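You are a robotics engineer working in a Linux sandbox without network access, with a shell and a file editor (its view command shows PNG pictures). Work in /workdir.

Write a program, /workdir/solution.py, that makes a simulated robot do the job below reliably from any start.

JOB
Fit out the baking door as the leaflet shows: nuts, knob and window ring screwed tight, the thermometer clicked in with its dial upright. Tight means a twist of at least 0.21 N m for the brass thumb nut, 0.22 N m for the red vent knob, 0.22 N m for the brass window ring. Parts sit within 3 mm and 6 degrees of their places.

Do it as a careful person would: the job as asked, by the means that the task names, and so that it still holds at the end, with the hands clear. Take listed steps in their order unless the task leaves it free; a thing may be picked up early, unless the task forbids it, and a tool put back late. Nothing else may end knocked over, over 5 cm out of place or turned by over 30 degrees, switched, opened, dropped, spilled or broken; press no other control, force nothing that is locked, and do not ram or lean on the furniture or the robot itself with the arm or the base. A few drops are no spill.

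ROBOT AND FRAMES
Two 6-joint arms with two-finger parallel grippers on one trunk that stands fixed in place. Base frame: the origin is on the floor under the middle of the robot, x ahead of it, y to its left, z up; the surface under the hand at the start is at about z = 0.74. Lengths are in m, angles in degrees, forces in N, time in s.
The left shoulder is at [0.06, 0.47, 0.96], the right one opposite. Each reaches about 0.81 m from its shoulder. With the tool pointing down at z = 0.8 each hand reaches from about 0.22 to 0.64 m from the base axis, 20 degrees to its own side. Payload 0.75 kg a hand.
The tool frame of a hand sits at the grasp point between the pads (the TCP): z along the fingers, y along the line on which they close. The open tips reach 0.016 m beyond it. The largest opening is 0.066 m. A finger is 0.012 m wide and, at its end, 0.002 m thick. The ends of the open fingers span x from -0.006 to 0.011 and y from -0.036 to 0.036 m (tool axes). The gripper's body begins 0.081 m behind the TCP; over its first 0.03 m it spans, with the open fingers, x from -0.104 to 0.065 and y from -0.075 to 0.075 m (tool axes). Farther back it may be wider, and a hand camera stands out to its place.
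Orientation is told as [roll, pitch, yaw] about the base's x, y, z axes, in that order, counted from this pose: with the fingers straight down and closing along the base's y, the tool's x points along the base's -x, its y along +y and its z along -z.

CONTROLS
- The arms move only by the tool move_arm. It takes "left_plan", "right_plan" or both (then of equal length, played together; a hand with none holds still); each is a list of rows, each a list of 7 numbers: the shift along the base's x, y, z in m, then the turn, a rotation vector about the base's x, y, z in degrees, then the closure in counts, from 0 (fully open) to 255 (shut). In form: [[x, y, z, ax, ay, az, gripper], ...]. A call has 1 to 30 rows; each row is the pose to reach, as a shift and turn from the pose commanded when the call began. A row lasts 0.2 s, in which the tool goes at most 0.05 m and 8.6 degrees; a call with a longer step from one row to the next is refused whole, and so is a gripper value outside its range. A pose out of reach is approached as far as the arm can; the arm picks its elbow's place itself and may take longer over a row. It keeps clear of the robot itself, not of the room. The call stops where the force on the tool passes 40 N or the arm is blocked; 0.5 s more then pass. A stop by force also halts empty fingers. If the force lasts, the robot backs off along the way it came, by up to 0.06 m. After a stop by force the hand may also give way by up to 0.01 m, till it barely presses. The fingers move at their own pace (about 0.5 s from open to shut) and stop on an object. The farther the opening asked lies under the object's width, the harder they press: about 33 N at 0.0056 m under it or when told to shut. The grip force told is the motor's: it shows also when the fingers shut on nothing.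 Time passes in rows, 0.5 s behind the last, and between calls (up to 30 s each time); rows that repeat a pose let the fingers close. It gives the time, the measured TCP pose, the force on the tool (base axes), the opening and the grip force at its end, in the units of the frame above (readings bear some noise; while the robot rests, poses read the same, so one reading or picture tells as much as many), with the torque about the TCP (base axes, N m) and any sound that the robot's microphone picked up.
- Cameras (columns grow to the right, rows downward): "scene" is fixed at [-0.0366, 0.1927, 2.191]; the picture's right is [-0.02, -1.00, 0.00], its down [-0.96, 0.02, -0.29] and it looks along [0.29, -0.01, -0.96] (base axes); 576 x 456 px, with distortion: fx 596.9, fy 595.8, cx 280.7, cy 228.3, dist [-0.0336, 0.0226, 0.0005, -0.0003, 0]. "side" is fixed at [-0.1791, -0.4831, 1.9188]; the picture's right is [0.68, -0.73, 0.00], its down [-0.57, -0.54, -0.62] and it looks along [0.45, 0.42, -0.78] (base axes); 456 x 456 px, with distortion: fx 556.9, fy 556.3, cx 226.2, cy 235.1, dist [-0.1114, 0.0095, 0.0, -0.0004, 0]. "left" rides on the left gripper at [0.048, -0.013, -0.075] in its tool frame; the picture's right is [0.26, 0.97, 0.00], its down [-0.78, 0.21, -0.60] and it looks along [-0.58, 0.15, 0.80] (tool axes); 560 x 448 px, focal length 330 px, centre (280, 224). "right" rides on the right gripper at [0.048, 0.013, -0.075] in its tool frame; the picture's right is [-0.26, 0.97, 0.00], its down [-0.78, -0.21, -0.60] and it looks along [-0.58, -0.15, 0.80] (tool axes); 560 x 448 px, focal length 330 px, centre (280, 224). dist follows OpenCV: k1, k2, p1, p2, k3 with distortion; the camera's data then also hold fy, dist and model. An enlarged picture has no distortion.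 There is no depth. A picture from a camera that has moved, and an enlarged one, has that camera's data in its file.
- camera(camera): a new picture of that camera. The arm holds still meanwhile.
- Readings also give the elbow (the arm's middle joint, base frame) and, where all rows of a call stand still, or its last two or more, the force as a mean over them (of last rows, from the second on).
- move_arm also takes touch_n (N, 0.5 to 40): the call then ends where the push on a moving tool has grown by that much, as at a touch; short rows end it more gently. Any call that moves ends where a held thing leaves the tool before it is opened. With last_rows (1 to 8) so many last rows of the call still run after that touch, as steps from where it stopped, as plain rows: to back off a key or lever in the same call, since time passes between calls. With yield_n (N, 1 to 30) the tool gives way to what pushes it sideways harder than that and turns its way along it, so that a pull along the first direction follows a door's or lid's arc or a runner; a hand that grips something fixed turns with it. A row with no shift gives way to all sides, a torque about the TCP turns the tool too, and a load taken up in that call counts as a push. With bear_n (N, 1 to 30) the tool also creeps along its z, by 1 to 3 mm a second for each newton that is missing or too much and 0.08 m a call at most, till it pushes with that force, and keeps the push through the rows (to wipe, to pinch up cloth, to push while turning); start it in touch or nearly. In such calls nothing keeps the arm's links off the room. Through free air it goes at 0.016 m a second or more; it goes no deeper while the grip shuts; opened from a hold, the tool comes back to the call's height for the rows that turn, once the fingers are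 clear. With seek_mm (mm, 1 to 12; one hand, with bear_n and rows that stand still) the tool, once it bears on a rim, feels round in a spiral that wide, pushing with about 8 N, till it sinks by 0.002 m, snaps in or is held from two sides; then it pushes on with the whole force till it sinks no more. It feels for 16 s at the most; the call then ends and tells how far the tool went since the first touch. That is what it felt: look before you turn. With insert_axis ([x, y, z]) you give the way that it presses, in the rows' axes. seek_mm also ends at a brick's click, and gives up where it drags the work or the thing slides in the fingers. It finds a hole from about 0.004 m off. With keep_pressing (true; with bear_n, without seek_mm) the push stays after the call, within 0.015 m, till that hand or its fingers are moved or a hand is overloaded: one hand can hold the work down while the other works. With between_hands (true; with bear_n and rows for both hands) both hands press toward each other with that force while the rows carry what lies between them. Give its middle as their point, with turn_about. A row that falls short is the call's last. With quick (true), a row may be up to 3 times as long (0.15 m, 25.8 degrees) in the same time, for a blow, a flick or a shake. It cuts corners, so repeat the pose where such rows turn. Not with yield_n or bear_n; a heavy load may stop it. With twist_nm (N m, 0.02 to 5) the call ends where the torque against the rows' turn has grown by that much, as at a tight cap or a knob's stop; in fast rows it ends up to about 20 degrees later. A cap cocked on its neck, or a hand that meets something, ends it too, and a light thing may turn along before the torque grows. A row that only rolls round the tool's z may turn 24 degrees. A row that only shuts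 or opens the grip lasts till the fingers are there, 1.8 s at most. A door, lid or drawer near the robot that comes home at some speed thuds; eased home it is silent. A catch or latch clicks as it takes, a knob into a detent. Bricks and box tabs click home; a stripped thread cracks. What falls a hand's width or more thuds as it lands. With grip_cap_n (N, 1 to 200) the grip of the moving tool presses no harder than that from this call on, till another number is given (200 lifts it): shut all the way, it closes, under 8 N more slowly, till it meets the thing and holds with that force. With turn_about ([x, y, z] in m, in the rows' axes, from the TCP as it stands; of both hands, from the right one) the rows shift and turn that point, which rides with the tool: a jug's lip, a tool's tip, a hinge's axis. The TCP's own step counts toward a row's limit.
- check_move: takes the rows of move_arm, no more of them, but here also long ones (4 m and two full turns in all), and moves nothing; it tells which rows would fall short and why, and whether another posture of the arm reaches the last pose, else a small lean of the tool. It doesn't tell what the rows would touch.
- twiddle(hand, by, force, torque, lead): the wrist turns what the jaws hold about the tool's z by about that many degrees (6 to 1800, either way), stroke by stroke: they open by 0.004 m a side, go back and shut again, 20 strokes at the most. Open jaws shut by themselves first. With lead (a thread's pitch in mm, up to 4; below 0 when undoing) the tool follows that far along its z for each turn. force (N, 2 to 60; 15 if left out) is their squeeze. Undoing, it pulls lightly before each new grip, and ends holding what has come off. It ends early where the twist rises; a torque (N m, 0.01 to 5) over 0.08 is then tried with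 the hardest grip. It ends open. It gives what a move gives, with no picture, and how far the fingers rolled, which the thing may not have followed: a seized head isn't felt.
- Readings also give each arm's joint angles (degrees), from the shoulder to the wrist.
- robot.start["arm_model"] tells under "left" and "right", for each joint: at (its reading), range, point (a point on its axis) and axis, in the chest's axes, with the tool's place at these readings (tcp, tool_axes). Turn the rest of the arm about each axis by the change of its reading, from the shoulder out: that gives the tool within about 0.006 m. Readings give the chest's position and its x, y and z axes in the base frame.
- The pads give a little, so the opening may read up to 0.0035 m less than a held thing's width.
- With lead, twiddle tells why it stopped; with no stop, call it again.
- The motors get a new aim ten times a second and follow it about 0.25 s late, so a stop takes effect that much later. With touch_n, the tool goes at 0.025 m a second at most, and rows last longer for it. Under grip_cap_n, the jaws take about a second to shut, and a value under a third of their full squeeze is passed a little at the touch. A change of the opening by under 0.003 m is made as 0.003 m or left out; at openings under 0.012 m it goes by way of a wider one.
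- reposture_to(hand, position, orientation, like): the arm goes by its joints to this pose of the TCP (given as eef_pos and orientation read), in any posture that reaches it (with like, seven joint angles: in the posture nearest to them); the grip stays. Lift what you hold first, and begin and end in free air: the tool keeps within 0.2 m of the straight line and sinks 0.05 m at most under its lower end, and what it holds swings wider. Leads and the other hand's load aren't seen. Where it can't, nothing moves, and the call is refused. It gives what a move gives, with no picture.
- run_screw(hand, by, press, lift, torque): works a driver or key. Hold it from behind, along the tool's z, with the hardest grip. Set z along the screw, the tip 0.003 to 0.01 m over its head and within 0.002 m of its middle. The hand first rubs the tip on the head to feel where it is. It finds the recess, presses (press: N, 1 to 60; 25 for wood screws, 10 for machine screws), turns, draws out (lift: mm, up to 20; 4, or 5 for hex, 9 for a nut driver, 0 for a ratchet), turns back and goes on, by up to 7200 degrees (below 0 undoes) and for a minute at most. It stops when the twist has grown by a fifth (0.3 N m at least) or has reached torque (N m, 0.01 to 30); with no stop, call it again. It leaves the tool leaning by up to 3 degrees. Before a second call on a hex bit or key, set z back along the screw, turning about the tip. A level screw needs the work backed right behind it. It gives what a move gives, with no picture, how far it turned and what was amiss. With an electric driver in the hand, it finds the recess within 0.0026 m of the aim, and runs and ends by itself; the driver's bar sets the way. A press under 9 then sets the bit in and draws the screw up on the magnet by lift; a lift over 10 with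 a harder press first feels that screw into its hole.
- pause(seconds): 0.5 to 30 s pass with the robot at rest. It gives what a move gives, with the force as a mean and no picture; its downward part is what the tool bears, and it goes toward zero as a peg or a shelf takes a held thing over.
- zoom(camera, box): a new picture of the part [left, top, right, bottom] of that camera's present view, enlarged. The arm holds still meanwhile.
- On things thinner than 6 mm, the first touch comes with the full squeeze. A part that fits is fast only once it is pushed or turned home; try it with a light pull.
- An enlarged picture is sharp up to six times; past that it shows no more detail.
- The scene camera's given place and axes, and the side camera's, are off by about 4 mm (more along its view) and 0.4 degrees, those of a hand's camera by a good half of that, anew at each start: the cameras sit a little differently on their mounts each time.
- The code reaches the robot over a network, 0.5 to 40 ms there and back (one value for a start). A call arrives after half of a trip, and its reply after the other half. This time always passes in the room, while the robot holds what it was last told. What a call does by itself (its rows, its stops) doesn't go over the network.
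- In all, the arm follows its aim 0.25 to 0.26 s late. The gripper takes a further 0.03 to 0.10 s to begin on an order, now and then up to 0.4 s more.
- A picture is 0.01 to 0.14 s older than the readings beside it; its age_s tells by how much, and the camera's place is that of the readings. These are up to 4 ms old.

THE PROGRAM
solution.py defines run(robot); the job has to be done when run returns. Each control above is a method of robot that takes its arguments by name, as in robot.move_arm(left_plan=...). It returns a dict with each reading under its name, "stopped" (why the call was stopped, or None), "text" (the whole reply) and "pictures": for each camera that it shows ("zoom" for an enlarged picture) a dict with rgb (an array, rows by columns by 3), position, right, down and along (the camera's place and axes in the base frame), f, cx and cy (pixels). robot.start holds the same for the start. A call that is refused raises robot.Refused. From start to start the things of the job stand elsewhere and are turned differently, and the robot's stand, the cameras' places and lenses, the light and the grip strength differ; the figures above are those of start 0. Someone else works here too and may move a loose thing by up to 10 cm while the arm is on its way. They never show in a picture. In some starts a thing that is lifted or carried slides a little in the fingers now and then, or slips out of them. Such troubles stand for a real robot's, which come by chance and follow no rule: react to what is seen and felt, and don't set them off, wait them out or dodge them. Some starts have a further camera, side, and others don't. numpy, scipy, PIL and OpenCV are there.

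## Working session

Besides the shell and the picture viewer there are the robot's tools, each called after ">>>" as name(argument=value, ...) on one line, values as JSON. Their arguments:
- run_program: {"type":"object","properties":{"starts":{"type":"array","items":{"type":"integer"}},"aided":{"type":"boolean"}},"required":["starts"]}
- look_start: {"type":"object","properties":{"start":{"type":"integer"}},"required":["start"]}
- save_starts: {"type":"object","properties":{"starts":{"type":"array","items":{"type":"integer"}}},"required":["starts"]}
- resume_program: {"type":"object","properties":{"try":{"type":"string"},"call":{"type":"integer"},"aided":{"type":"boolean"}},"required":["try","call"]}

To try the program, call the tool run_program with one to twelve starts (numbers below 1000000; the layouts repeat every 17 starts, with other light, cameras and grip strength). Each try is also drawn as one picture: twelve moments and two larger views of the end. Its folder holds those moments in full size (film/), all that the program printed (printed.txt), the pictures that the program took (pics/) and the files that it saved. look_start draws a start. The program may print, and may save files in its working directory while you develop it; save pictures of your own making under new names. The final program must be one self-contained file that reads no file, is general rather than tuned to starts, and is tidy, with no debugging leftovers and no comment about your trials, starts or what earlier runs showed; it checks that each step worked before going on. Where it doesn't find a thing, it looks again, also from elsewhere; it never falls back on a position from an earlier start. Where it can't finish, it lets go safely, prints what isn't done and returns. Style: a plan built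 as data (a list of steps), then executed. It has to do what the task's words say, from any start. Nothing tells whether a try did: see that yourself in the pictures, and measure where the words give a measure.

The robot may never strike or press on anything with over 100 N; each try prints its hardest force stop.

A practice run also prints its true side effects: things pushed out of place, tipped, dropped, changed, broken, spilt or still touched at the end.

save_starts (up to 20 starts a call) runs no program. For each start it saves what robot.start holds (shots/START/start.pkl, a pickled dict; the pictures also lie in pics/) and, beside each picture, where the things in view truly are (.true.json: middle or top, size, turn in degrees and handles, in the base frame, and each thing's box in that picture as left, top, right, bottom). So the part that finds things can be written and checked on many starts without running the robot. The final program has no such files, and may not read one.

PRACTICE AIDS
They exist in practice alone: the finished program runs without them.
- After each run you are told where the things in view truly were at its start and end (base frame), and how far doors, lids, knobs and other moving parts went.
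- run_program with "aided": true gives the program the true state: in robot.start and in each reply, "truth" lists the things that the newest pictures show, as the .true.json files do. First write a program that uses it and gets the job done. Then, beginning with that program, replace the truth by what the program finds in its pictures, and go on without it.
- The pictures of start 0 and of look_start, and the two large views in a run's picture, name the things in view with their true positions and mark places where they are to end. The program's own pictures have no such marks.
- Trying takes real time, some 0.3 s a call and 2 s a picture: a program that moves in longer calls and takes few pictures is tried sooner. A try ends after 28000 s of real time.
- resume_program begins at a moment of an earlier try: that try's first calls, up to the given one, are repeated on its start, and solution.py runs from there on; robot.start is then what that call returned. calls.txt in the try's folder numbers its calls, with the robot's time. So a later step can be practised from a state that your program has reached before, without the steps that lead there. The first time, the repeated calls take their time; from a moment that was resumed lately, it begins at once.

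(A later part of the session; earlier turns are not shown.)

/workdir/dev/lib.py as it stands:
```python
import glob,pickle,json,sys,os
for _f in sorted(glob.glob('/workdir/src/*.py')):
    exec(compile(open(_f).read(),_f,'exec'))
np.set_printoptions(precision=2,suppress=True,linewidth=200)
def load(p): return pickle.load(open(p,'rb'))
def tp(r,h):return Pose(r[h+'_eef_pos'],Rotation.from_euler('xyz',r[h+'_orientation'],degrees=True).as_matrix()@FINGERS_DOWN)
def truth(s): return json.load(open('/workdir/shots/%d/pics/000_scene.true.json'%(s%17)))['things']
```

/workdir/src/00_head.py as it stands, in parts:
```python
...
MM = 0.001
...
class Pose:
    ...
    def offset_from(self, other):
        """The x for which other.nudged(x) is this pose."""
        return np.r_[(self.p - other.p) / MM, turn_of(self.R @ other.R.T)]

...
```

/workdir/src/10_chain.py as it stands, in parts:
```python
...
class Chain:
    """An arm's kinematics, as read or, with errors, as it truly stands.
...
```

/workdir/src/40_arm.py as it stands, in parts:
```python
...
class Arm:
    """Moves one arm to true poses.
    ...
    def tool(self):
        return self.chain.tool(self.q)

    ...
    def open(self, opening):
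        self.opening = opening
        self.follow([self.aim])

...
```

>>> run_program(starts=[1,3,7,11], aided=true)

```text
start 1: the program ran to its end; ended at 109 s after 50 calls; force stops 0; side effects: none; picture: runs/011_start1/film.png
truly, at the start (base frame, m): long ceramic spacer middle [0.606, 0.132, 0.758], turned 67.0 degrees; long ceramic spacer middle [0.261, 0.433, 0.758], turned -8.0 degrees; wooden handle bar middle [0.293, 0.626, 0.751], turned 88.0 degrees; steel vent disc middle [0.333, -0.091, 0.749], turned 98.0 degrees; short brass collar middle [0.238, -0.078, 0.748], turned -43.0 degrees; round sight glass middle [0.602, -0.035, 0.746], turned -69.0 degrees; stepped ceramic bush middle [0.503, -0.067, 0.754], turned 64.0 degrees; brass thumb nut middle [0.344, 0.45, 0.748], turned -171.0 degrees; brass thumb nut middle [0.395, 0.522, 0.748], turned 132.0 degrees; red vent knob middle [0.337, -0.295, 0.75], turned -106.0 degrees; brass window ring middle [0.426, -0.19, 0.752], turned 7.0 degrees; oven thermometer middle [0.41, 0.666, 0.767], turned 82.0 degrees; baking door middle [0.395, 0.19, 0.791], turned -90.0 degrees
truly, at the end (base frame, m): long ceramic spacer middle [0.606, 0.132, 0.758], turned 67.0 degrees; long ceramic spacer middle [0.261, 0.433, 0.758], turned -8.0 degrees; wooden handle bar middle [0.293, 0.626, 0.751], turned 88.0 degrees; steel vent disc middle [0.333, -0.091, 0.749], turned 98.0 degrees; short brass collar middle [0.238, -0.078, 0.748], turned -43.0 degrees; round sight glass middle [0.602, -0.035, 0.746], turned -69.0 degrees; stepped ceramic bush middle [0.503, -0.067, 0.754], turned 64.0 degrees; brass thumb nut middle [0.344, 0.45, 0.748], turned -171.0 degrees; brass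 thumb nut middle [0.395, 0.522, 0.748], turned 132.0 degrees; red vent knob middle [0.337, -0.295, 0.75], turned -106.0 degrees; brass window ring middle [0.426, -0.19, 0.752], turned 7.0 degrees; oven thermometer middle [0.41, 0.666, 0.767], turned 82.0 degrees
48 calls 221 s ['calibrate right: the right arm is held up', 'calibrate right: row 1 steps farther than a row can; nothing moved', 'calibrate right: row 1 steps farther than a row can; nothing moved']

start 3: the program ran to its end; ended at 220 s after 111 calls; force stops 0; side effects: none; picture: runs/011_start3/film.png
truly, at the start (base frame, m): long ceramic spacer middle [0.239, 0.455, 0.758], turned -114.0 degrees; long ceramic spacer middle [0.714, 0.367, 0.758], turned -126.0 degrees; wooden handle bar middle [0.491, 0.537, 0.751], turned -107.0 degrees; steel vent disc middle [0.3, -0.21, 0.749], turned 166.0 degrees; short brass collar middle [0.503, -0.348, 0.748], turned -85.0 degrees; round sight glass middle [0.416, -0.249, 0.746], turned -12.0 degrees; stepped ceramic bush middle [0.686, -0.171, 0.754], turned 99.0 degrees; brass thumb nut middle [0.404, 0.583, 0.748], turned -167.0 degrees; brass thumb nut middle [0.242, 0.362, 0.748], turned 50.0 degrees; red vent knob middle [0.42, -0.342, 0.75], turned -10.0 degrees; brass window ring middle [0.409, -0.173, 0.752], turned 164.0 degrees; oven thermometer middle [0.352, 0.455, 0.767], turned -10.0 degrees; baking door middle [0.395, 0.09, 0.791], turned -90.0 degrees; leaflet middle [0.697, 0.116, 0.873], turned -93.0 degrees
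truly, at the end (base frame, m): long ceramic spacer middle [0.239, 0.455, 0.758], turned -114.0 degrees; long ceramic spacer middle [0.714, 0.367, 0.758], turned -126.0 degrees; wooden handle bar middle [0.491, 0.537, 0.751], turned -107.0 degrees; steel vent disc middle [0.3, -0.21, 0.749], turned 166.0 degrees; short brass collar middle [0.503, -0.348, 0.748], turned -85.0 degrees; round sight glass middle [0.475, 0.025, 0.79], turned -163.0 degrees; stepped ceramic bush middle [0.689, -0.17, 0.754], turned 103.0 degrees; brass thumb nut middle [0.404, 0.583, 0.748], turned -167.0 degrees; brass thumb nut middle [0.242, 0.362, 0.748], turned 50.0 degrees; red vent knob middle [0.42, -0.342, 0.75], turned -10.0 degrees; brass window ring middle [0.409, -0.173, 0.752], turned 164.0 degrees; oven thermometer middle [0.352, 0.455, 0.767], turned -10.0 degrees; leaflet middle [0.697, 0.116, 0.873], turned -93.0 degrees
110 calls 488 s ['fit bush: row 12 steps farther than a row can; nothing moved', 'fit bush: the right arm is held up', 'fit bush: the right arm is held up']

start 7: the program ran to its end; ended at 319 s after 157 calls; force stops 1, the hardest at 40 N; side effects: door bush is still touched; picture: runs/011_start7/film.png
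truly, at the start (base frame, m): long ceramic spacer middle [0.247, 0.277, 0.758], turned 31.0 degrees; long ceramic spacer middle [0.393, 0.249, 0.758], turned -92.0 degrees; wooden handle bar middle [0.602, 0.335, 0.751], turned 168.0 degrees; steel vent disc middle [0.6, -0.323, 0.749], turned -100.0 degrees; short brass collar middle [0.23, -0.478, 0.748], turned -135.0 degrees; round sight glass middle [0.471, -0.308, 0.746], turned -123.0 degrees; stepped ceramic bush middle [0.62, -0.142, 0.754], turned 80.0 degrees; brass thumb nut middle [0.297, 0.239, 0.748], turned -164.0 degrees; brass thumb nut middle [0.544, 0.412, 0.748], turned -24.0 degrees; red vent knob middle [0.463, -0.469, 0.75], turned 68.0 degrees; brass window ring middle [0.375, -0.265, 0.752], turned 172.0 degrees; oven thermometer middle [0.382, 0.319, 0.767], turned 96.0 degrees; baking door middle [0.395, -0.01, 0.791], turned -90.0 degrees; leaflet middle [0.758, -0.033, 0.873], turned -90.0 degrees
truly, at the end (base frame, m): long ceramic spacer middle [0.247, 0.277, 0.758], turned 31.0 degrees; long ceramic spacer middle [0.393, 0.249, 0.758], turned -92.0 degrees; wooden handle bar middle [0.602, 0.335, 0.751], turned 168.0 degrees; steel vent disc middle [0.6, -0.323, 0.749], turned -100.0 degrees; short brass collar middle [0.23, -0.478, 0.748], turned -135.0 degrees; round sight glass middle [0.475, -0.074, 0.79], turned -108.0 degrees; stepped ceramic bush middle [0.626, -0.116, 0.868], turned 79.0 degrees; brass thumb nut middle [0.297, 0.239, 0.748], turned -164.0 degrees; brass thumb nut middle [0.544, 0.412, 0.748], turned -24.0 degrees; red vent knob middle [0.463, -0.469, 0.75], turned 68.0 degrees; brass window ring middle [0.375, -0.265, 0.752], turned 172.0 degrees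; oven thermometer middle [0.382, 0.319, 0.767], turned 96.0 degrees; leaflet middle [0.758, -0.033, 0.873], turned -90.0 degrees; baking door middle [0.395, -0.01, 0.791], turned -90.0 degrees
157 calls 836 s ['fit bush: the right arm stopped in row 5 (right hand): the force on th', 'fit bush: the right arm is held up', 'fit bush: the right arm is held up']

start 11: the program ran to its end; ended at 313 s after 174 calls; force stops 0; side effects: door glass is still touched; picture: runs/011_start11/film.png
truly, at the start (base frame, m): long ceramic spacer middle [0.59, 0.315, 0.758], turned 167.0 degrees; long ceramic spacer middle [0.39, 0.555, 0.758], turned -75.0 degrees; wooden handle bar middle [0.652, 0.467, 0.751], turned -44.0 degrees; steel vent disc middle [0.499, -0.379, 0.749], turned 4.0 degrees; short brass collar middle [0.332, -0.236, 0.748], turned -123.0 degrees; round sight glass middle [0.444, -0.151, 0.746], turned -131.0 degrees; stepped ceramic bush middle [0.661, -0.16, 0.754], turned 170.0 degrees; brass thumb nut middle [0.521, 0.381, 0.748], turned -132.0 degrees; brass thumb nut middle [0.397, 0.38, 0.748], turned 59.0 degrees; red vent knob middle [0.553, -0.165, 0.75], turned -2.0 degrees; brass window ring middle [0.615, -0.405, 0.752], turned -112.0 degrees; oven thermometer middle [0.46, 0.485, 0.778], turned -90.0 degrees; baking door middle [0.495, 0.09, 0.791], turned -90.0 degrees
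truly, at the end (base frame, m): long ceramic spacer middle [0.59, 0.315, 0.758], turned 167.0 degrees; long ceramic spacer middle [0.39, 0.555, 0.758], turned -75.0 degrees; wooden handle bar middle [0.652, 0.467, 0.751], turned -44.0 degrees; steel vent disc middle [0.499, -0.379, 0.749], turned 4.0 degrees; short brass collar middle [0.332, -0.236, 0.748], turned -123.0 degrees; round sight glass middle [0.579, 0.022, 0.816], turned -138.0 degrees; stepped ceramic bush middle [0.661, -0.16, 0.754], turned 170.0 degrees; brass thumb nut middle [0.521, 0.381, 0.748], turned -132.0 degrees; brass thumb nut middle [0.397, 0.38, 0.748], turned 59.0 degrees; red vent knob middle [0.553, -0.165, 0.75], turned -2.0 degrees; brass window ring middle [0.615, -0.405, 0.752], turned -112.0 degrees; oven thermometer middle [0.46, 0.485, 0.778], turned -90.0 degrees; baking door middle [0.495, 0.09, 0.791], turned -90.0 degrees; leaflet middle [0.853, 0.049, 0.873], turned -92.0 degrees
174 calls 781 s ['fit sight glass: the right arm is held up', 'fit sight glass: the right arm is held up', 'fit sight glass: the sight glass does not go in']
```

```bash
cd /workdir; cut -c1-230 runs/011_start1/dev.txt | tail -22; echo; cut -c1-230 runs/011_start3/dev.txt | sed -n '1,200p' | grep -v "^\[[0-9 ]*\] door [lr]" | tail -75
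```

```text
[17 34] door left True [ 1.43  1.48 -0.28 -0.03  0.03 -0.07]
[18 38]   swing l 1 q [-40.  -4. 120.  -8.  53. -65.] miss [ 2.63 -0.44  3.37 -0.64 -0.54 -0.99]
[19 38] door left True [-0.22 -0.18 -0.05  0.13  0.03  0.02]
[20 43]   swing l 1 q [-29.  -8. 125.  -4.  50.  80.] miss [ 1.26 -0.32  0.2  -0.39 -1.99  0.63]
[21 43] door left True [ 0.29 -0.07 -0.27  0.24  0.13 -0.04]
[23 56]   swing l 1 q [ -35.    3.  106.   -3.   70. -150.] miss [-0.74 -0.15  0.79 -1.23 -0.96  0.05]
[24 56] door left True [ 0.42 -0.42 -0.2  -0.   -0.24  0.03]
[27 71]   swing l 1 q [-36.  10.  97.   3.  72. 141.] miss [ 0.84 -0.73  2.29 -1.67 -1.01  0.37]
[28 71] door left True [ 0.3  -0.31 -0.16  0.15 -0.1  -0.04]
[28 71] ===== calibrate right 0 real 155
[30 80]   swing l 1 q [78.  2. 92. -1. 87. -2.] miss [ 2.31 -1.43 -3.7   1.09  0.01 -0.04]
[32 90]   swing r 1 q [67. 25. 72.  0. 68.  2.] miss [-3.47  0.33  5.55  0.17 -0.83  0.09]
[34 90] door right True [ 8.   -6.23 -0.54 -3.24 -4.44  3.06]
[35 91]   swing r 1 q [63. 38. 56.  5. 73.  3.] miss [ 1.2   1.34  5.42  0.02 -0.69 -0.11]
[36 91] door right True [-0.51  0.87 -0.72 -0.07 -0.2  -0.21]
[37 94]   swing r 1 q [ 62.  40.  54.   0.  72. -64.] miss [-0.25 -0.11  2.6   0.16 -1.91 -0.71]
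[38 94] door right True [-0.12  1.14 -0.1  -0.03 -0.2  -0.11]
[40 100] TROUBLE the right arm is held up
[40 100] ===== calibrate right 1 real 206
[46 107] TROUBLE row 1 steps farther than a row can; nothing moved
[46 107] ===== calibrate right 2 real 219
[48 109] TROUBLE row 1 steps farther than a row can; nothing moved

[0 0] ===== survey  0 real 0
[2 9]   swing l 1 q [79.  0. 95. -1. 85.  1.] miss [ 1.25  0.83 -0.3   0.66  0.68  0.1 ]
[4 17]   swing r 1 q [-78.   0.  96.   1.  84.  -0.] miss [-0.85 -1.63  2.6  -0.5   0.41 -0.2 ]
[12 17] door [0.39 0.09 0.74] -0.06237066244770952 [('sight glass', array([ 411., -258.,  740.]), 0), ('bush', array([ 681., -176.,  740.]), 0), ('window ring', array([ 405., -177.,  740.]), 0), ('thermometer', array([381., 446., 
[12 17] ===== calibrate left 0 real 54
[13 32]   swing l 1 q [-52. -19. 127.  -0.  58.  -2.] miss [-5.08 -4.03 -2.66  0.7  -0.67 -0.17]
[16 35]   swing l 1 q [-51.   5. 105.  -1.  56.  -3.] miss [-1.34  0.26  1.25 -0.1  -0.23  0.45]
[18 38]   swing l 1 q [-50.   7. 106.  -7.  53. -65.] miss [ 2.35 -2.36  5.25 -1.38 -0.03 -0.65]
[20 43]   swing l 1 q [-41.   2. 113.  -4.  50.  78.] miss [ 0.03 -1.11 -1.29 -0.86 -2.32  0.34]
[23 56]   swing l 1 q [ -48.   14.   91.   -3.   71. -150.] miss [ 0.53 -0.28  1.24 -2.   -0.59  0.12]
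[27 71]   swing l 1 q [-46.  21.  81.   3.  75. 142.] miss [-0.27 -3.87  2.39 -2.3  -0.78 -0.02]
[28 71] ===== calibrate right 0 real 152
[30 81]   swing l 1 q [78.  2. 93. -1. 86. -1.] miss [-0.16  0.61 -4.93  2.16 -0.7  -0.17]
[32 90]   swing r 1 q [63.  7. 99.  0. 59.  2.] miss [ 0.35  4.88  4.52  0.33 -0.85 -0.04]
[35 92]   swing r 1 q [60. 33. 63.  3. 71.  2.] miss [-0.35 -1.49  5.72  0.06 -0.66 -0.21]
[37 95]   swing r 1 q [ 58.  29.  71.  -2.  66. -66.] miss [-0.2   1.37 -0.71  0.36 -1.94 -0.72]
[39 100]   swing r 1 q [64. 34. 63.  1. 68. 75.] miss [ 0.46 -1.69  0.76  2.07  0.48  0.31]
[42 113]   swing r 1 q [  57.   40.   47.    1.   91. -153.] miss [ 0.91 -1.9  -3.21  2.68 -1.83  0.43]
[46 128]   swing r 1 q [ 59.  40.  46.   7.  91. 140.] miss [-0.42 -1.45 -9.15  1.45 -0.84  0.02]
[47 128] ===== fit sight glass 0 real 248
[47 128] take sight glass right 60 -24 0 [ 411.04 -257.67  740.  ] tilt 0
[48 134]   swing r 1 q [ 35.  33.  75.  -6.  95. -24.] miss [  2.28   1.24 -19.25   1.23  -2.26  -0.09]
[49 136]   glide r z 809.9 miss [  6.69   5.01 -12.16   1.93  -2.34   0.41] w 66.0
[50 136] locate sight_loose sight glass share 1.00 n 44 sc 0.14 d [-0.22  3.87 -1.07 -0.01  0.02  0.  ] tilt 0.0 T [(array([  21., -339.,    6.]), -12.0, 0)]
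[51 138]   glide r z 772.8 miss [ 6.91  3.38 -4.52  1.35 -2.35  0.86] w 52.1
[52 139]   settle [-0.54 -0.37 -0.5 ] [ 1.38 -2.34  0.7 ] q [ 35.  47.  78.  -6.  80. -20.]
[53 140]   slide [ -0.27  -0.18 -14.51] went [  0.56   0.74 -14.33   0.21  -0.28   0.06] F [-3.9 -3.4  3.2]
[54 142]   shut (200,) w 36.6 28.7 went [ 0.89  0.31 -0.4   0.13 -0.17  0.05]
[54 142] put [ 80. -65.  44.] yaw -150 tilt 0
[55 144]   glide r z 884.7 miss [ 0.66 -0.73 -6.37  0.4  -1.27  0.51] w 36.6
[56 149]   swing r 1 q [ 43.  53.  42.  22.  67. 130.] miss [ 0.39  2.44  8.92  2.   -1.61  0.72]
[57 150]   glide r z 827.7 miss [ 4.65  3.63  3.94  1.47 -1.04 -0.04] w 36.6
[58 150] refine sight_held sight glass share 0.94 n 32 sc 0.24 d [-0.07 -0.38  0.32  0.09  0.2  -0.16] tilt 1.7 T [(array([ 76., -69.,  72.]), -162.0, 2)]
[60 152]   glide r z 811.4 miss [ 2.74  1.77  4.14  0.77 -0.73 -0.05] w 36.6
[66 161]   settle [-0.56 -0.55  0.74] [ 0.27 -0.36  0.24] q [ 43.  57.  50.  24.  56. 125.]
[67 162]   slide [-0.28 -0.27 -4.  ] went [-0.72 -0.02 -2.69  0.01  0.    0.02] F [2.6 2.  3.2]
[68 163]   slide [ 0.09 -0.26 -4.  ] went [-0.24 -0.31 -2.59  0.11  0.01  0.02] F [-3.3 -4.1  5.1]
[69 164]   slide [ 0.21 -0.13 -4.  ] went [ 0.37  0.52 -0.12  0.2  -0.09  0.07] F [-5.  -7.7  8. ]
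[70 166]   press 3 went [-0.19 -0.66 -0.09  0.32 -0.02 -0.37] F [ 1.5  0.6 11.5]
[72 167]   slide [ 0.09  0.01 -4.  ] went [-0.02  0.11 -0.    0.1  -0.01 -0.09] F [8.8 6.4 9.8]
[73 169]   press 6 went [-0.57 -0.26 -0.07  0.21 -0.27 -0.2 ] F [ 2.8  4.5 17.3]
[75 171]   slide [ 0.21  0.13 -4.  ] went [0. 0. 0. 0. 0. 0.] F [2.  1.3 7.3]
[75 171] lowered 2.1 miss [ 0.42  0.25 -2.09] [-0.89 -0.13  1.28]
[78 174]   glide r z 856.1 miss [-5.37 -5.32 -9.47 -0.58  0.71  0.18] w 52.4
[79 174] locate sight_seated sight glass share 0.57 n 25 sc 0.52 d [ 0.61 -0.24  3.57  0.04 -0.02  0.  ] tilt 0.0 T [(array([ 80., -65.,  50.]), -163.0, 0)]
[79 174] seated sight glass False 2.1
[79 174] ===== fit bush 0 real 359
[79 174] take bush right 30 40 0 [ 681.49 -175.73  740.  ] tilt 0
[80 186]   swing r 2 q [ 23.  54.  44.  10.  47. -11.] miss [-2.14 -4.58 -2.91  1.85 -4.51 -1.64]
[81 188]   glide r z 823.1 miss [ 4.13 -2.61  3.74  1.75 -4.89 -2.01] w 66.0
[82 188] locate sight_loose bush share 0.73 n 91 sc 0.68 d [ 2.11  1.08  1.72 -0.08  0.03  0.05] tilt 0.1 T [(array([ 291., -261.,   14.]), 99.0, 0)]
[83 189]   glide r z 791.3 miss [ 5.1  -0.61 -2.26  1.15 -4.38 -0.96] w 41.8
[86 194]   settle [-0.18 -0.17 -1.07] [ 1.49 -4.99 -0.63] q [ 23.  61.  49.  12.  36. -12.]
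[87 195]   slide [ -0.09  -0.08 -17.59] went [ -0.7    0.1  -17.37   0.05   0.14   0.03] F [-11.8  -5.8   4.3]
[88 196]   shut (200,) w 26.7 29.4 went [ 0.6   0.24 -0.19  0.02 -0.22 -0.05]
[88 196] put [-110. -120.   32.] yaw 105 tilt 0
[89 198]   glide r z 898.1 miss [ -3.2   -2.47 -17.01   0.65  -2.59  -0.46] w 26.7
[90 199] TROUBLE row 12 steps farther than a row can; nothing moved
[90 199] ===== fit bush 1 real 427
[90 199] put [ 292.4  -260.3     1.72] yaw 0 tilt 0
[92 200] TROUBLE the right arm is held up
[92 200] ===== fit bush 2 real 436
[92 200] put [ 292.4  -260.3     1.72] yaw 0 tilt 0
[93 202]   swing r 1 q [ 23.  54.  44.  10.  49. -10.] miss [ 2.64  0.03 10.13  0.2  -1.07 -0.07]
[94 204]   glide r z 794.8 miss [ 5.92  1.11  7.49  0.09 -0.52  0.01] w 26.4
[95 204] refine sight_held bush share 0.61 n 59 sc 0.54 d [ 0.19  0.33  0.64  0.92 -0.04 -0.56] tilt 0.8 T [(array([ 285., -262.,   27.]), 102.0, 1)]
[95 204] locate sight_held bush share 0.62 n 60 sc 0.55 d [ 0.21  0.35  0.62  0.93 -0.02 -0.58] tilt 0.8 T [(array([ 285., -262.,   27.]), 102.0, 1)]
[96 205]   glide r z 778.2 miss [ 3.74  0.43  3.25  0.15 -0.56 -0.13] w 26.4
[98 208]   settle [ 0.22  0.67 -1.23] [ 0.77 -0.92 -0.27] q [ 23.  63.  46.  10.  38. -12.]
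[99 209]   slide [ 0.11  0.33 -4.  ] went [ 0.9   0.23 -3.4   0.03 -0.21  0.07] F [-7.  -2.7  2.9]
[100 210]   slide [-0.4   0.21 -4.  ] went [ 0.09  0.42 -1.5   0.05 -0.09  0.01] F [-13.4  -6.5   5. ]
[101 211]   slide [-0.47 -0.02 -4.  ] went [ 1.56  1.11  0.08  0.3  -0.53 -0.06] F [-2.  -1.8  5.9]
[101 211] lowered 0.5 miss [-2.8  -1.3  -0.51] [ 0.39 -0.1  -0.28]
[104 215]   glide r z 825.6 miss [-3.7  -1.84 -1.64  0.07 -0.1   0.05] w 42.5
[110 220] TROUBLE the right arm is held up
```

```bash
cd /workdir; ls runs/011_start1; sed -n '36,50p' runs/011_start1/calls.txt | cut -c1-400; grep swing runs/008_start1/dev.txt | cut -c1-140 | head -24; grep -v "^\[[0-9 ]*\] door [lr]" runs/011_start7/dev.txt | cut -c1-220 | tail -32
```

```text
calls.txt
dev.txt
film
film.png
pics
printed.txt
rec.pkl
solution.py
36 91.4 s camera
37 94.5 s move_arm
38 94.5 s camera
39 99.5 s move_arm
40 100.3 s move_arm
41 101.0 s move_arm
42 101.7 s move_arm
43 102.4 s move_arm
44 103.1 s move_arm
45 103.9 s move_arm
46 107.4 s move_arm
47 108.1 s move_arm
48 108.8 s move_arm
[2 8]   swing 1 q [-78.   0.  95.   0.  85.  -0.] miss [-0.15 -2.63  0.9  -0.94  0.11  0.  ]
[4 16]   swing 1 q [78.  0. 95. -0. 85.  1.] miss [ 0.55  1.03 -0.3   0.31  0.03  0.4 ]
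[9 21]   swing 1 q [-44. -35. 138.   1.  61.  -6.] miss [ 0.17 -2.12 -1.83  0.69  0.09 -0.43]
[12 23]   swing 1 q [-42.  -6. 119.  -0.  56.  -4.] miss [1.61 3.54 0.12 0.39 0.03 0.19]
[14 27]   swing 1 q [-40.  -5. 119.  -7.  53. -65.] miss [-0.04  0.73 -1.05 -0.3   0.64 -0.25]
[16 32]   swing 1 q [-30.  -9. 127.  -3.  49.  78.] miss [ 5.27 -3.76  2.95 -0.81 -1.49  0.06]
[19 40]   swing 1 q [ -35.    2.  106.   -3.   68. -151.] miss [-3.41  3.15  0.39  0.07  0.53 -0.03]
[22 50]   swing 1 q [-35.   9.  98.   2.  71. 141.] miss [ 0.01 -0.74  0.93 -0.36 -0.86  0.18]
[25 60]   swing 1 q [-10. -19. 146.  -2.  53.  -3.] miss [ 5.06  0.41 -2.84  1.29  1.38 -0.83]
[34 70]   swing 1 q [-32.  13. 107.  -1.  62.  10.] miss [ 2.11  1.54  9.28 -0.35 -0.79  0.  ]
[65 100]   swing 1 q [-31.  50.  51.  -4.  58.   6.] miss [ 2.72  0.31 16.49 -0.61 -1.2  -0.35]
[83 120]   swing 1 q [-42.  17. 103. -20.  44.  44.] miss [ 2.99 -2.78 -3.04 -0.3  -0.64  0.17]
[111 150]   swing 2 q [ 33.  -4. 131.   0.  54. -57.] miss [ 1.61  3.86 -2.99 -0.53  0.36  0.02]
[121 167]   swing 1 q [-40.  22.  95.  -2.  66.  48.] miss [ 0.02 -1.4   8.14  0.01 -1.81 -0.13]
[146 191]   swing 1 q [ -4.  -3. 131.  -0.  53.  -0.] miss [ 5.87 -0.49 -1.82 -0.25  0.69 -0.27]
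[155 203]   swing 1 q [-32.  14. 108.  -1.  60.  41.] miss [ 1.11  1.31  4.82 -0.57 -0.87  0.26]
[139 272] take bush right 195 -24 0 [ 623.36 -139.74  740.  ] tilt 0
[140 287]   TEXT move_arm None |  | ['stops so far: 1, the hardest at 40 N']
[141 291]   TEXT move_arm None |  | ['stops so far: 1, the hardest at 40 N']
[141 291]   swing r 1 q [  33.   51.   47.   -8.   58. -157.] miss [-0.11 -4.82  0.18  0.55  0.15  0.11]
[142 292]   TEXT move_arm None |  | ['stops so far: 1, the hardest at 40 N']
[142 292]   glide r z 822.4 miss [ 2.62 -0.63 -0.52  0.21 -0.16 -0.19] w 66.0
[143 292] locate sight_loose bush share 1.00 n 90 sc 0.29 d [-1.04  0.02 -0.46  0.06  0.05  0.  ] tilt 0.1 T [(array([ 229., -129.,   14.]), 85.0, 0)]
[144 294]   TEXT move_arm None |  | ['stops so far: 1, the hardest at 40 N']
[144 294]   glide r z 788.4 miss [ 2.47 -0.06  0.58  0.12  0.06 -0.25] w 42.0
[145 296]   TEXT move_arm None |  | ['stops so far: 1, the hardest at 40 N']
[146 297]   TEXT move_arm None |  | ['stops so far: 1, the hardest at 40 N']
[146 297]   settle [ 0.16  0.64 -0.41] [-0.03 -0.07  0.18] q [  32.   56.   54.   -8.   46. -155.]
[147 299]   TEXT move_arm None |  | ['stops so far: 1, the hardest at 40 N']
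[147 299]   slide [  0.08   0.32 -16.93] went [ -1.82  -0.44 -20.17  -0.25   0.36   0.06] F [-5.3 -3.4  3.2]
[148 300]   TEXT move_arm None |  | ['stops so far: 1, the hardest at 40 N']
[148 300]   shut (200,) w 26.4 33.6 went [ 0.09  0.21 -0.31  0.09  0.02  0.04]
[148 300] put [80. 65. 20.] yaw 60 tilt 0
[149 302]   TEXT move_arm None |  | ['stops so far: 1, the hardest at 40 N']
[149 302]   glide r z 893.8 miss [-1.37 -3.23 -2.42 -0.22 -0.43  0.39] w 26.4
[150 308]   TEXT move_arm None |  | ['stops so far: 1, the hardest at 40 N']
[151 310]   TEXT move_arm None |  | ['stops so far: 1, the hardest at 40 N']
[152 311]   TEXT move_arm None |  | ['stops so far: 1, the hardest at 40 N']
[153 315]   TEXT move_arm None |  | ['stops so far: 1, the hardest at 40 N']
[153 315] TROUBLE the right arm is held up
[153 315] ===== fit bush 2 real 822
[153 315] put [ 229.35 -129.02   -0.46] yaw 0 tilt 0
[154 316]   TEXT move_arm None |  | ['stops so far: 1, the hardest at 40 N']
[155 317]   TEXT move_arm None |  | ['stops so far: 1, the hardest at 40 N']
[155 317]   swing r 1 q [  27.   65.   19.   17.   78. -159.] miss [ -6.51 -15.03  15.24 -16.47 -16.74   3.62]
[156 318]   TEXT move_arm None |  | ['stops so far: 1, the hardest at 40 N']
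[157 319]   TEXT move_arm None |  | ['stops so far: 1, the hardest at 40 N']
[157 319] TROUBLE the right arm is held up
```

```bash
cd /workdir; grep -v "^\[[0-9 ]*\] door [lr]" runs/011_start11/dev.txt | cut -c1-200 | sed -n '19,90p'
```

```text
[45 124]   swing r 1 q [ 53.  45.  37.   5.  96. 138.] miss [ -2.12  -5.14 -11.72   1.71  -1.67   0.51]
[47 129]   swing r 1 q [56. 45. 50. -8. 64. 21.] miss [ -1.84  -3.32 -12.88   2.11  -1.57  -0.62]
[48 129] ===== fit sight glass 0 real 254
[48 129] take sight glass right 30 0 0 [ 432.68 -156.62  740.  ] tilt 0
[50 137] TROUBLE the right arm is held up
[50 137] ===== fit sight glass 1 real 272
[55 141]   swing l 1 q [75.  3. 90. -1. 91. -2.] miss [  1.61   3.12 -14.26   1.51  -0.54   0.23]
[58 149] TROUBLE the right arm is held up
[58 149] ===== fit sight glass 2 real 293
[63 154]   swing r 1 q [-76.   0.  91.   1.  90.  -0.] miss [ -5.1   -4.43 -23.61  -1.71  -0.67  -0.33]
[71 154] take sight glass right 30 0 0 [ 430.83 -158.64  740.  ] tilt 0
[73 174]   swing r 1 q [40. 32. 75.  2. 74.  8.] miss [  3.66  -2.75 -19.08   0.52  -1.04   0.31]
[74 176]   glide r z 812.0 miss [ 6.54  5.25 -7.58  1.37 -1.6  -0.38] w 65.9
[75 176] locate sight_loose sight glass share 0.88 n 65 sc 0.51 d [ 2.29  2.64 -1.85  0.    0.05 -0.01] tilt 0.0 T [(array([ -51., -241.,    6.]), -131.0, 0)]
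[76 178]   glide r z 774.2 miss [ 4.01  1.54 -5.48  0.49 -0.81  0.03] w 51.8
[81 185]   settle [-0.46  0.11 -0.85] [ 0.17 -0.31  0.11] q [39. 43. 80.  1. 56.  7.]
[82 187]   slide [ -0.23   0.06 -14.87] went [ -0.64  -0.34 -14.88  -0.04   0.1    0.02] F [ 0.5 -0.9  3.5]
[83 188]   shut (200,) w 36.4 32.6 went [ 0.49  0.41 -0.31  0.11 -0.17  0.  ]
[83 188] put [-110. -120.   32.] yaw 15 tilt 0
[84 190]   glide r z 886.7 miss [-0.68 -0.36 -2.5   0.38  0.03  0.18] w 36.4
[85 192]   swing r 1 q [53. 44. 56.  2. 80.  6.] miss [ 2.06 -0.99  6.09  0.34 -0.52  0.01]
[86 194]   glide r z 813.7 miss [ 1.46  4.52  3.07  0.66 -0.34 -0.16] w 36.4
[87 194] refine sight_held sight glass share 0.96 n 50 sc 0.44 d [ 0.15 -0.    0.49  0.2  -0.19 -0.01] tilt 0.6 T [(array([-111., -125.,   57.]), -116.0, 1)]
[88 195]   glide r z 797.2 miss [-0.86  0.35  0.13 -0.19  0.04  0.22] w 36.4
[90 198]   settle [-0.61 -0.07 -0.55] [-0.85  0.5   0.29] q [53. 49. 63.  1. 67.  6.]
[91 199]   slide [-0.3  -0.03 -4.  ] went [-0.71 -0.72 -4.09  0.    0.    0.01] F [0.4 0.8 2.7]
[92 200]   slide [ 0.05  0.33 -4.  ] went [-0.39 -0.31 -1.29 -0.15  0.14 -0.  ] F [-4.8 -6.8  7.3]
[93 201]   slide [ 0.27  0.51 -4.  ] went [ 0.69  1.21  0.08  0.22 -0.2   0.  ] F [-6.9 -9.1 10.5]
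[93 201] lowered -0.8 miss [-0.22 -0.27  0.75] [-0.92  0.57  0.27]
[96 204]   glide r z 842.6 miss [-2.79 -1.4  -5.13 -0.12  0.03  0.12] w 52.6
[96 204] take sight glass left 165 -32 0 [374.45 -34.8  772.  ] tilt 0
[97 210]   glide r z 881.9 miss [-1.85 -1.82 -0.46 -0.21  0.22  0.09] w 65.9
[99 219]   swing r 1 q [-77.  -1.  96.   1.  84.  -1.] miss [-0.49 -1.27 -6.11  0.37 -0.02 -0.01]
[101 230]   swing l 1 q [-66.  45.  59.  30.  69. 104.] miss [ 3.3   1.6  -0.02 -1.44 -0.68  0.03]
[102 231]   glide l z 840.7 miss [ 2.69 -3.07 -1.35 -0.86 -0.19 -0.15] w 65.9
[103 231] locate sight_loose sight glass share 1.00 n 50 sc 0.15 d [ 0.8  -1.28 -1.4   0.04  0.04  0.  ] tilt 0.1 T [(array([-109., -121.,   38.]), -116.0, 0)]
[104 232]   glide l z 803.3 miss [ 0.37  3.06 -3.85  0.59  0.4   0.02] w 51.8
[105 234]   settle [ 0.17  0.57 -0.64] [0.85 0.37 0.1 ] q [-66.  51.  64.  34.  57.  96.]
[106 235]   slide [  0.09   0.28 -14.66] went [ -0.22   1.15 -15.26   0.16   0.07   0.06] F [ 0.4 -0.1  4.2]
[107 237]   shut (200,) w 36.4 33.3 went [ 0.53  0.52 -1.11  0.18  0.1  -0.09]
[107 237] put [ 80. -65.  44.] yaw 0 tilt 0
[108 238]   glide l z 882.0 miss [ 0.05  2.12  1.43 -0.19 -0.48  0.06] w 36.4
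[109 240]   swing l 1 q [-44.  56.  40.  14.  59. 145.] miss [ 2.93  0.79  7.75  0.54 -1.41  0.01]
[110 242]   glide l z 825.0 miss [ 2.41 -3.93  3.38 -0.34 -0.37  0.14] w 36.4
[111 242] refine sight_held sight glass share 0.73 n 24 sc 0.47 d [ 1.81 -0.98 -1.29 -1.3  -5.2  -0.04] tilt 5.0 T [(array([ 78., -62.,  72.]), -132.0, 1)]
[111 242] locate sight_held sight glass share 0.97 n 38 sc 0.63 d [ 0.79 -0.08  0.47  1.12  2.37 -0.37] tilt 3.0 T [(array([ 78., -62.,  72.]), -132.0, 1)]
[113 244]   glide l z 808.1 miss [ 1.36 -4.25  4.11 -0.51 -0.44 -0.25] w 36.4
[115 247]   settle [ 0.08 -0.21  0.97] [-0.35 -0.35  0.02] q [-45.  59.  48.  21.  46. 137.]
[116 248]   slide [ 0.04 -0.11 -4.  ] went [ 0.17  0.2  -3.62 -0.    0.01 -0.11] F [ 0.2 -1.2  4.2]
[117 249]   slide [-0.04 -0.2  -4.  ] went [ 0.37 -0.24 -0.09  0.11 -0.23 -0.  ] F [-11.6   9.9   8.1]
[118 250]   slide [-0.26 -0.09 -4.  ] went [ 0.81 -1.15 -0.68 -0.43 -0.3   0.05] F [-5.   4.1  8.5]
[119 251]   press 3 went [-0.57  0.05 -0.42 -0.97  0.51  1.13] F [ 14.2 -13.9  12.1]
[121 253]   slide [ 0.12  0.34 -4.  ] went [-0.13 -0.13  0.   -0.03 -0.09  0.09] F [-5.7  5.   5.2]
[121 253] lowered 2.7 miss [ 0.34  0.8  -2.74] [ 0.82 -0.52 -1.42]
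[123 255]   glide l z 819.1 miss [-3.31  3.06 -3.44  0.09  0.19 -0.03] w 36.4
[124 255] refine sight_held sight glass share 0.81 n 30 sc 0.45 d [-0.7   0.18  0.11 -0.16  0.16  0.14] tilt 0.4 T [(array([ 82., -68.,  74.]), -135.0, 3)]
[126 257]   glide l z 807.9 miss [ 1.93 -2.29 -0.44  0.15 -0.44 -0.26] w 36.4
[132 266]   settle [ 0.09 -2.01 -2.15] [-0.24 -0.53 -0.52] q [-45.  59.  48.  21.  47. 137.]
[133 267]   slide [ 0.05 -1.01 -4.  ] went [-0.13  0.59 -6.13  0.18  0.07  0.09] F [-3.5  3.4  2.8]
[134 268]   slide [ 0.12 -1.33 -4.  ] went [ 0.99 -0.62  0.22  0.04 -0.21  0.05] F [-13.4  13.    6.5]
[135 269]   slide [-0.4  -1.03 -4.  ] went [ 1.2  -1.16 -0.26 -0.2  -0.46 -0.18] F [-11.9  12.5   8.6]
[136 271]   press 3 went [-1.53  1.07  0.18  0.01  0.11  0.09] F [ 12.5 -13.1   9.9]
[138 273]   slide [ 0.3  -1.35 -4.  ] went [ 0.1  -0.09 -0.1  -0.08  0.02  0.05] F [-3.4  2.9  3.8]
[138 273] lowered 4.0 miss [ 0.5  -2.59 -4.04] [-0.59 -0.36 -0.95]
[140 274]   glide l z 818.9 miss [-2.46  2.87 -8.27  0.69  0.21 -0.67] w 36.4
[141 274] refine sight_held sight glass share 0.95 n 35 sc 0.56 d [-0.07 -0.05  0.05  0.06  0.66  0.06] tilt 0.9 T [(array([ 82., -68.,  78.]), -135.0, 3)]
[143 276]   glide l z 807.8 miss [ 0.28 -3.31 -1.   -0.23 -0.4  -0.81] w 36.4
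[149 285]   settle [-1.01 -0.28 -0.81] [-0.32 -0.56 -0.27] q [-45.  59.  48.  22.  46. 137.]
[150 286]   slide [-0.51 -0.14 -4.  ] went [-0.29  0.46 -4.01 -0.12 -0.06  0.01] F [ 2.8 -2.3  2.7]
[151 287]   slide [-0.37 -0.36 -4.  ] went [ 0.32 -0.26 -0.08 -0.08 -0.28 -0.02] F [-1.2  0.9  6.7]
[152 288]   slide [-0.57 -0.21 -4.  ] went [ 1.14 -0.43 -0.27 -0.24 -0.25  0.07] F [1.  0.  6.7]
[153 290]   press 3 went [-1.46  0.96  0.08 -0.09  0.03 -0.08] F [ 8.6 -8.6 10.3]
```

```bash
cd /workdir; cat > /tmp/x1.py <<'E'
exec(open('/workdir/dev/lib.py').read())
D=load('runs/009_start5/D.pkl');ch=Chain(np.array([.06,.47,.96]))
def jac(q):
    t=ch.tool(q);J=np.array([ch.tool(q+1e-3*e).offset_from(t)/1e-3 for e in np.eye(6)]).T
    J[:3]*=MM*180/np.pi;return J
K=Arm.STIFFNESS
L=[];E=[]
for i,(tag,qa,q,qr,p,F,T) in enumerate(D):
    tau=jac(q).T@np.r_[F,T];L.append(qa-q);E.append(-tau/K)
    if i%5==0:print(tag,qa-q,-tau/K,qa-q+tau/K)
L=np.array(L);E=np.array(E);print((L-E).mean(0),(L-E).std(0),L.std(0))
E
python3 /tmp/x1.py; grep -v "TEXT" runs/011_start7/dev.txt | cut -c1-200 | sed -n '/fit sight glass 0/,/fit bush 1/p' | tail -52
```

```text
pre [-0.58 -0.85  0.52  1.27 -1.09 -1.05] [-0.04  0.47  1.25 -0.11  2.23 -0.03] [-0.53 -1.32 -0.73  1.38 -3.32 -1.01]
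shift2 [-0.62 -0.31  0.64  1.3  -1.16 -1.13] [0.21 0.48 0.87 0.54 1.33 0.14] [-0.83 -0.79 -0.23  0.76 -2.49 -1.26]
shift2 [-0.61  0.19  0.5   1.32 -1.11 -1.17] [0.16 0.76 0.92 0.7  1.23 0.19] [-0.77 -0.57 -0.42  0.62 -2.34 -1.36]
shift.3 [-0.66  0.31  0.45  1.33 -0.98 -1.23] [0.04 0.83 0.79 0.22 0.88 0.24] [-0.71 -0.52 -0.34  1.12 -1.86 -1.48]
shift.3 [-0.62  0.31  0.51  1.33 -1.14 -1.19] [-0.01  0.68  0.58 -0.15  0.53 -0.14] [-0.6  -0.37 -0.07  1.48 -1.67 -1.04]
tiny [-0.57  0.68  0.49  1.24 -1.09 -1.14] [-0.    0.89  0.55 -0.06  0.31 -0.04] [-0.57 -0.2  -0.06  1.31 -1.4  -1.1 ]
tiny [-0.6   1.    0.35  1.26 -1.06 -1.21] [-0.01  0.99  0.56 -0.16  0.26 -0.15] [-0.59  0.   -0.21  1.42 -1.32 -1.06]
yaw [-0.61  1.11 -0.1   1.28 -0.6  -1.37] [-0.02  1.12  0.64 -0.25  0.35 -0.21] [-0.59 -0.02 -0.74  1.53 -0.95 -1.16]
yaw [-0.66  1.09 -0.12  1.39 -0.63 -1.29] [-0.04  0.15 -0.45 -0.2  -1.   -0.12] [-0.62  0.94  0.33  1.59  0.38 -1.18]
pitch [-0.66  1.35 -0.16  1.41 -0.65 -1.33] [-0.23  1.13  0.64 -0.27  0.33 -0.02] [-0.44  0.22 -0.8   1.67 -0.97 -1.31]
pitch [-0.67  1.3  -0.3   1.44 -0.64 -1.37] [-0.01  0.91  0.26 -0.09 -0.3  -0.2 ] [-0.66  0.39 -0.56  1.53 -0.35 -1.17]
pitchrep [-0.62  1.18 -0.44  1.37 -0.49 -1.31] [ 0.16  0.43 -0.41  0.43 -1.    0.04] [-0.77  0.75 -0.03  0.94  0.51 -1.35]
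pitchrep [-0.67  1.38 -0.4   1.39 -0.43 -1.39] [0.28 1.15 0.54 0.72 0.14 0.08] [-0.95  0.23 -0.94  0.67 -0.57 -1.47]
pitchrep [-0.69  1.27 -0.49  1.43 -0.63 -1.44] [-0.1   0.42 -0.15 -0.21 -0.82 -0.03] [-0.59  0.85 -0.34  1.64  0.19 -1.4 ]
shift2b [-0.68  1.45 -0.5   1.45 -0.5  -1.47] [-0.09  0.92  0.27 -0.04 -0.25  0.02] [-0.58  0.53 -0.77  1.49 -0.25 -1.49]
shift2b [-0.66  1.54 -0.5   1.47 -0.49 -1.5 ] [-0.06  1.41  0.69 -0.08  0.31  0.13] [-0.6   0.13 -1.19  1.54 -0.8  -1.63]
rest [-0.63  1.36 -0.67  1.48 -0.44 -1.49] [ 0.14  0.71  0.03  0.37 -0.58  0.19] [-0.78  0.65 -0.7   1.12  0.14 -1.67]
rest [-0.65  1.3  -0.76  1.48 -0.29 -1.51] [ 0.06  0.73 -0.    0.32 -0.63  0.24] [-0.71  0.57 -0.76  1.17  0.35 -1.74]
pitchonly [-0.66  0.89 -0.28  1.6  -0.85 -1.58] [-0.07  0.9   0.63 -0.23  0.5  -0.2 ] [-0.59 -0.02 -0.91  1.83 -1.35 -1.38]
pitchonly [-0.66  0.44 -0.36  1.6  -0.67 -1.61] [ 0.12  0.72  0.94  0.19  1.24 -0.03] [-0.77 -0.28 -1.3   1.41 -1.91 -1.58]
roll [-0.62  0.21 -0.5   1.47 -0.62 -0.72] [-0.08  0.5   0.93  0.19  1.4   0.24] [-0.54 -0.28 -1.42  1.28 -2.02 -0.95]
roll [-0.68  0.27 -0.19  1.67 -1.69 -1.47] [ 0.17 -0.64 -0.68  0.02 -1.03 -0.21] [-0.85  0.91  0.5   1.65 -0.66 -1.26]
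roll [-0.65  0.22  0.25  1.27 -2.05 -0.92] [-0.05 -0.4  -0.61 -0.25 -0.82  0.04] [-0.59  0.62  0.87  1.53 -1.24 -0.97]
shift6 [-0.65 -1.83  0.17  1.29 -2.11 -0.93] [-0.39 -1.83 -0.54 -0.88  0.34  0.09] [-0.26 -0.01  0.71  2.17 -2.45 -1.02]
shift6 [-0.65 -1.86  0.29  1.24 -2.21 -0.81] [-0.08 -1.72 -0.56 -0.26  0.29  0.04] [-0.57 -0.14  0.85  1.49 -2.5  -0.85]
[-0.65  0.09 -0.36  1.35 -1.08 -1.31] [0.15 0.56 0.61 0.37 0.9  0.22] [0.02 0.89 0.42 0.1  0.51 0.21]
[48 132] take sight glass right 30 0 0 [ 469.41 -310.24  740.  ] tilt 0
[49 138]   swing r 1 q [21. 22. 92.  2. 66. -7.] miss [  2.91   1.78 -12.02   0.49  -2.24  -0.31]
[50 140]   glide r z 812.0 miss [ 8.9   4.2  -4.71  1.06 -2.79  0.02] w 66.0
[51 140] locate sight_loose sight glass share 0.85 n 64 sc 0.18 d [ 0.    0.9  -0.76  0.06 -0.06  0.  ] tilt 0.1 T [(array([  76., -298.,    6.]), -123.0, 0)]
[52 141]   glide r z 775.3 miss [ 8.72  2.43 -0.62  0.42 -2.63  0.38] w 52.0
[53 143]   settle [-0.92  0.26 -0.28] [ 0.35 -2.44  0.5 ] q [21. 35. 96.  2. 49. -7.]
[54 144]   slide [ -0.46   0.13 -14.31] went [ -0.78   0.2  -14.57  -0.06  -0.04   0.04] F [3.4 0.2 3.6]
[55 145]   shut (200,) w 36.2 32.6 went [-0.31  0.3  -0.2   0.09  0.05  0.1 ]
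[55 145] put [ 80. -65.  44.] yaw 15 tilt 0
[56 147]   glide r z 886.5 miss [-0.17 -0.62 -3.03  0.08 -1.02  0.07] w 36.2
[57 149]   swing r 1 q [43. 54. 38.  3. 90.  0.] miss [ 0.4   3.52  9.57  0.75 -1.15  0.11]
[58 151]   glide r z 829.5 miss [ 3.42  3.01  5.09  0.38 -0.79  0.15] w 36.2
[59 151] refine sight_held sight glass share 1.00 n 52 sc 0.41 d [-0.06 -0.15 -0.06  0.3   0.29  0.04] tilt 1.0 T [(array([ 76., -68.,  70.]), -108.0, 1)]
[60 151] door right True [-0.34 -0.21 -0.26  0.02  0.01 -0.  ]
[61 152]   glide r z 813.6 miss [ 0.27 -0.77 -0.54 -0.18  0.04  0.05] w 36.2
[67 162]   settle [-0.04  0.62 -1.44] [-0.87  0.77  0.19] q [43. 55. 48.  2. 76.  1.]
[68 162]   slide [-0.02  0.31 -4.  ] went [-0.23  0.6  -4.5   0.    0.    0.01] F [4.4 2.4 3.1]
[69 163]   slide [ 0.09  0.   -4.  ] went [-0.03  0.21 -4.5   0.    0.    0.01] F [3.9 3.1 3.3]
[70 164]   slide [ 0.11 -0.1  -4.  ] went [-0.01 -0.3  -1.1   0.    0.    0.01] F [-0.8 -0.9  7.2]
[71 165]   slide [ 0.12  0.05 -4.  ] went [ 0.49  0.81 -0.32  0.14 -0.15  0.  ] F [-3.7 -4.6 11.9]
[71 165] lowered -1.0 miss [-0.32 -0.76  0.98] [-1.01  0.91  0.15]
[74 169]   glide r z 855.5 miss [-3.12 -3.11 -6.58 -0.44  0.55  0.11] w 52.2
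[75 169] locate sight_seated sight glass share 0.93 n 50 sc 0.37 d [ 0.33  0.67  0.89  0.09 -0.1  -0.43] tilt 0.1 T [(array([ 80., -64.,  50.]), -108.0, 0)]
[75 169] seated sight glass True -0.1
[75 169] ===== fit bush 0 real 352
[75 169] take bush right 195 -24 0 [ 619.26 -142.81  740.  ] tilt 0
[76 174]   swing r 1 q [  33.   52.   43.   -6.   65. -158.] miss [ 1.32 -1.95 -1.59  2.04 -3.53  0.02]
[77 176]   glide r z 822.4 miss [ 2.29  1.76  0.24  1.91 -3.13  0.97] w 66.0
[78 176] locate sight_loose bush share 1.00 n 106 sc 0.29 d [-0.91  0.32 -0.35  0.05  0.06 -0.39] tilt 0.1 T [(array([ 225., -132.,   14.]), 80.0, 0)]
[79 177]   glide r z 788.5 miss [ 4.99  4.83  6.91  2.13 -3.14  0.52] w 42.0
[81 180]   settle [ 0.37 -0.24 -0.7 ] [ 2.12 -3.03  0.58] q [  33.   58.   50.   -8.   52. -155.]
[82 182]   slide [  0.18  -0.12 -17.22] went [ -0.72  -0.22 -18.61  -0.01   0.1    0.05] F [-1.6  0.1  3.6]
[83 183]   shut (200,) w 26.6 33.5 went [-0.    0.51 -0.31  0.04 -0.19  0.11]
[83 183] put [80. 65. 20.] yaw 60 tilt 0
[84 185]   glide r z 895.7 miss [ 0.74  1.17  1.5   1.34 -2.04  0.77] w 26.6
[87 201]   swing r 1 q [ 49.  66.  13.   9.  82. 157.] miss [ 0.68  4.02  4.79  1.58 -1.51  0.68]
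[88 203]   glide r z 826.7 miss [ 5.11  6.14 19.45  2.35 -1.7  -0.39] w 26.6
[89 203] refine sight_held bush share 0.94 n 79 sc 0.51 d [ 0.22 -0.23  0.17  0.42 -1.21  0.76] tilt 1.8 T [(array([75., 58., 50.]), 142.0, 2)]
[90 203] door right None [ 0.01  0.02 -0.01  0.01 -0.01 -0.01]
[91 204]   glide r z 810.6 miss [ 1.19  0.17 -1.22  0.21  0.01 -0.26] w 26.6
[97 213]   settle [ 0.09 -0.49  1.28] [-0.25  0.27  0.35] q [ 49.  64.  33.  10.  62. 155.]
[98 214]   slide [ 0.04 -0.25 -4.  ] went [-0.44  0.1  -4.49 -0.09  0.03  0.01] F [4.3 4.6 3.3]
[99 215]   slide [ 0.27 -0.27 -4.  ] went [-0.24 -0.4  -4.   -0.06  0.12  0.05] F [ 0.6 -0.1  2.4]
[100 216]   slide [ 0.43 -0.06 -7.7 ] went [-0.07  0.12 -6.7  -0.02 -0.08  0.09] F [-1.8 -3.   2.8]
[101 217]   slide [ 0.45 -0.11 -4.  ] went [ 0.17  0.72 -1.22  0.19 -0.06  0.11] F [-7.5 -9.8  5.9]
[102 218]   slide [ 0.35 -0.52 -4.  ] went [ 0.1   0.1  -0.1  -0.03 -0.09  0.06] F [ -7.6 -10.1  10.2]
[103 220]   press 3 went [-0.23 -1.2  -0.28 -0.14 -0.43  0.24] F [16.7 20.3 10.6]
[105 222]   slide [ 0.35  0.11 -4.  ] went [0. 0. 0. 0. 0. 0.] F [ 9.8 11.9  5.7]
[106 223]   press 6 went [-0.59 -1.48 -0.61  0.13 -0.61  0.12] F [20.2 24.  16.2]
[108 225]   slide [ 0.59  0.83 -4.  ] went [-0.09 -0.11  0.01 -0.1   0.03 -0.  ] F [-8.7 -9.1  3.6]
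[109 226] TROUBLE the right arm stopped in row 5 (right hand): the force on the tool passed its limit at 40 N (the readings are from after the stop); the commanded pose is now the measured one
[109 226] ===== fit bush 1 real 531
```

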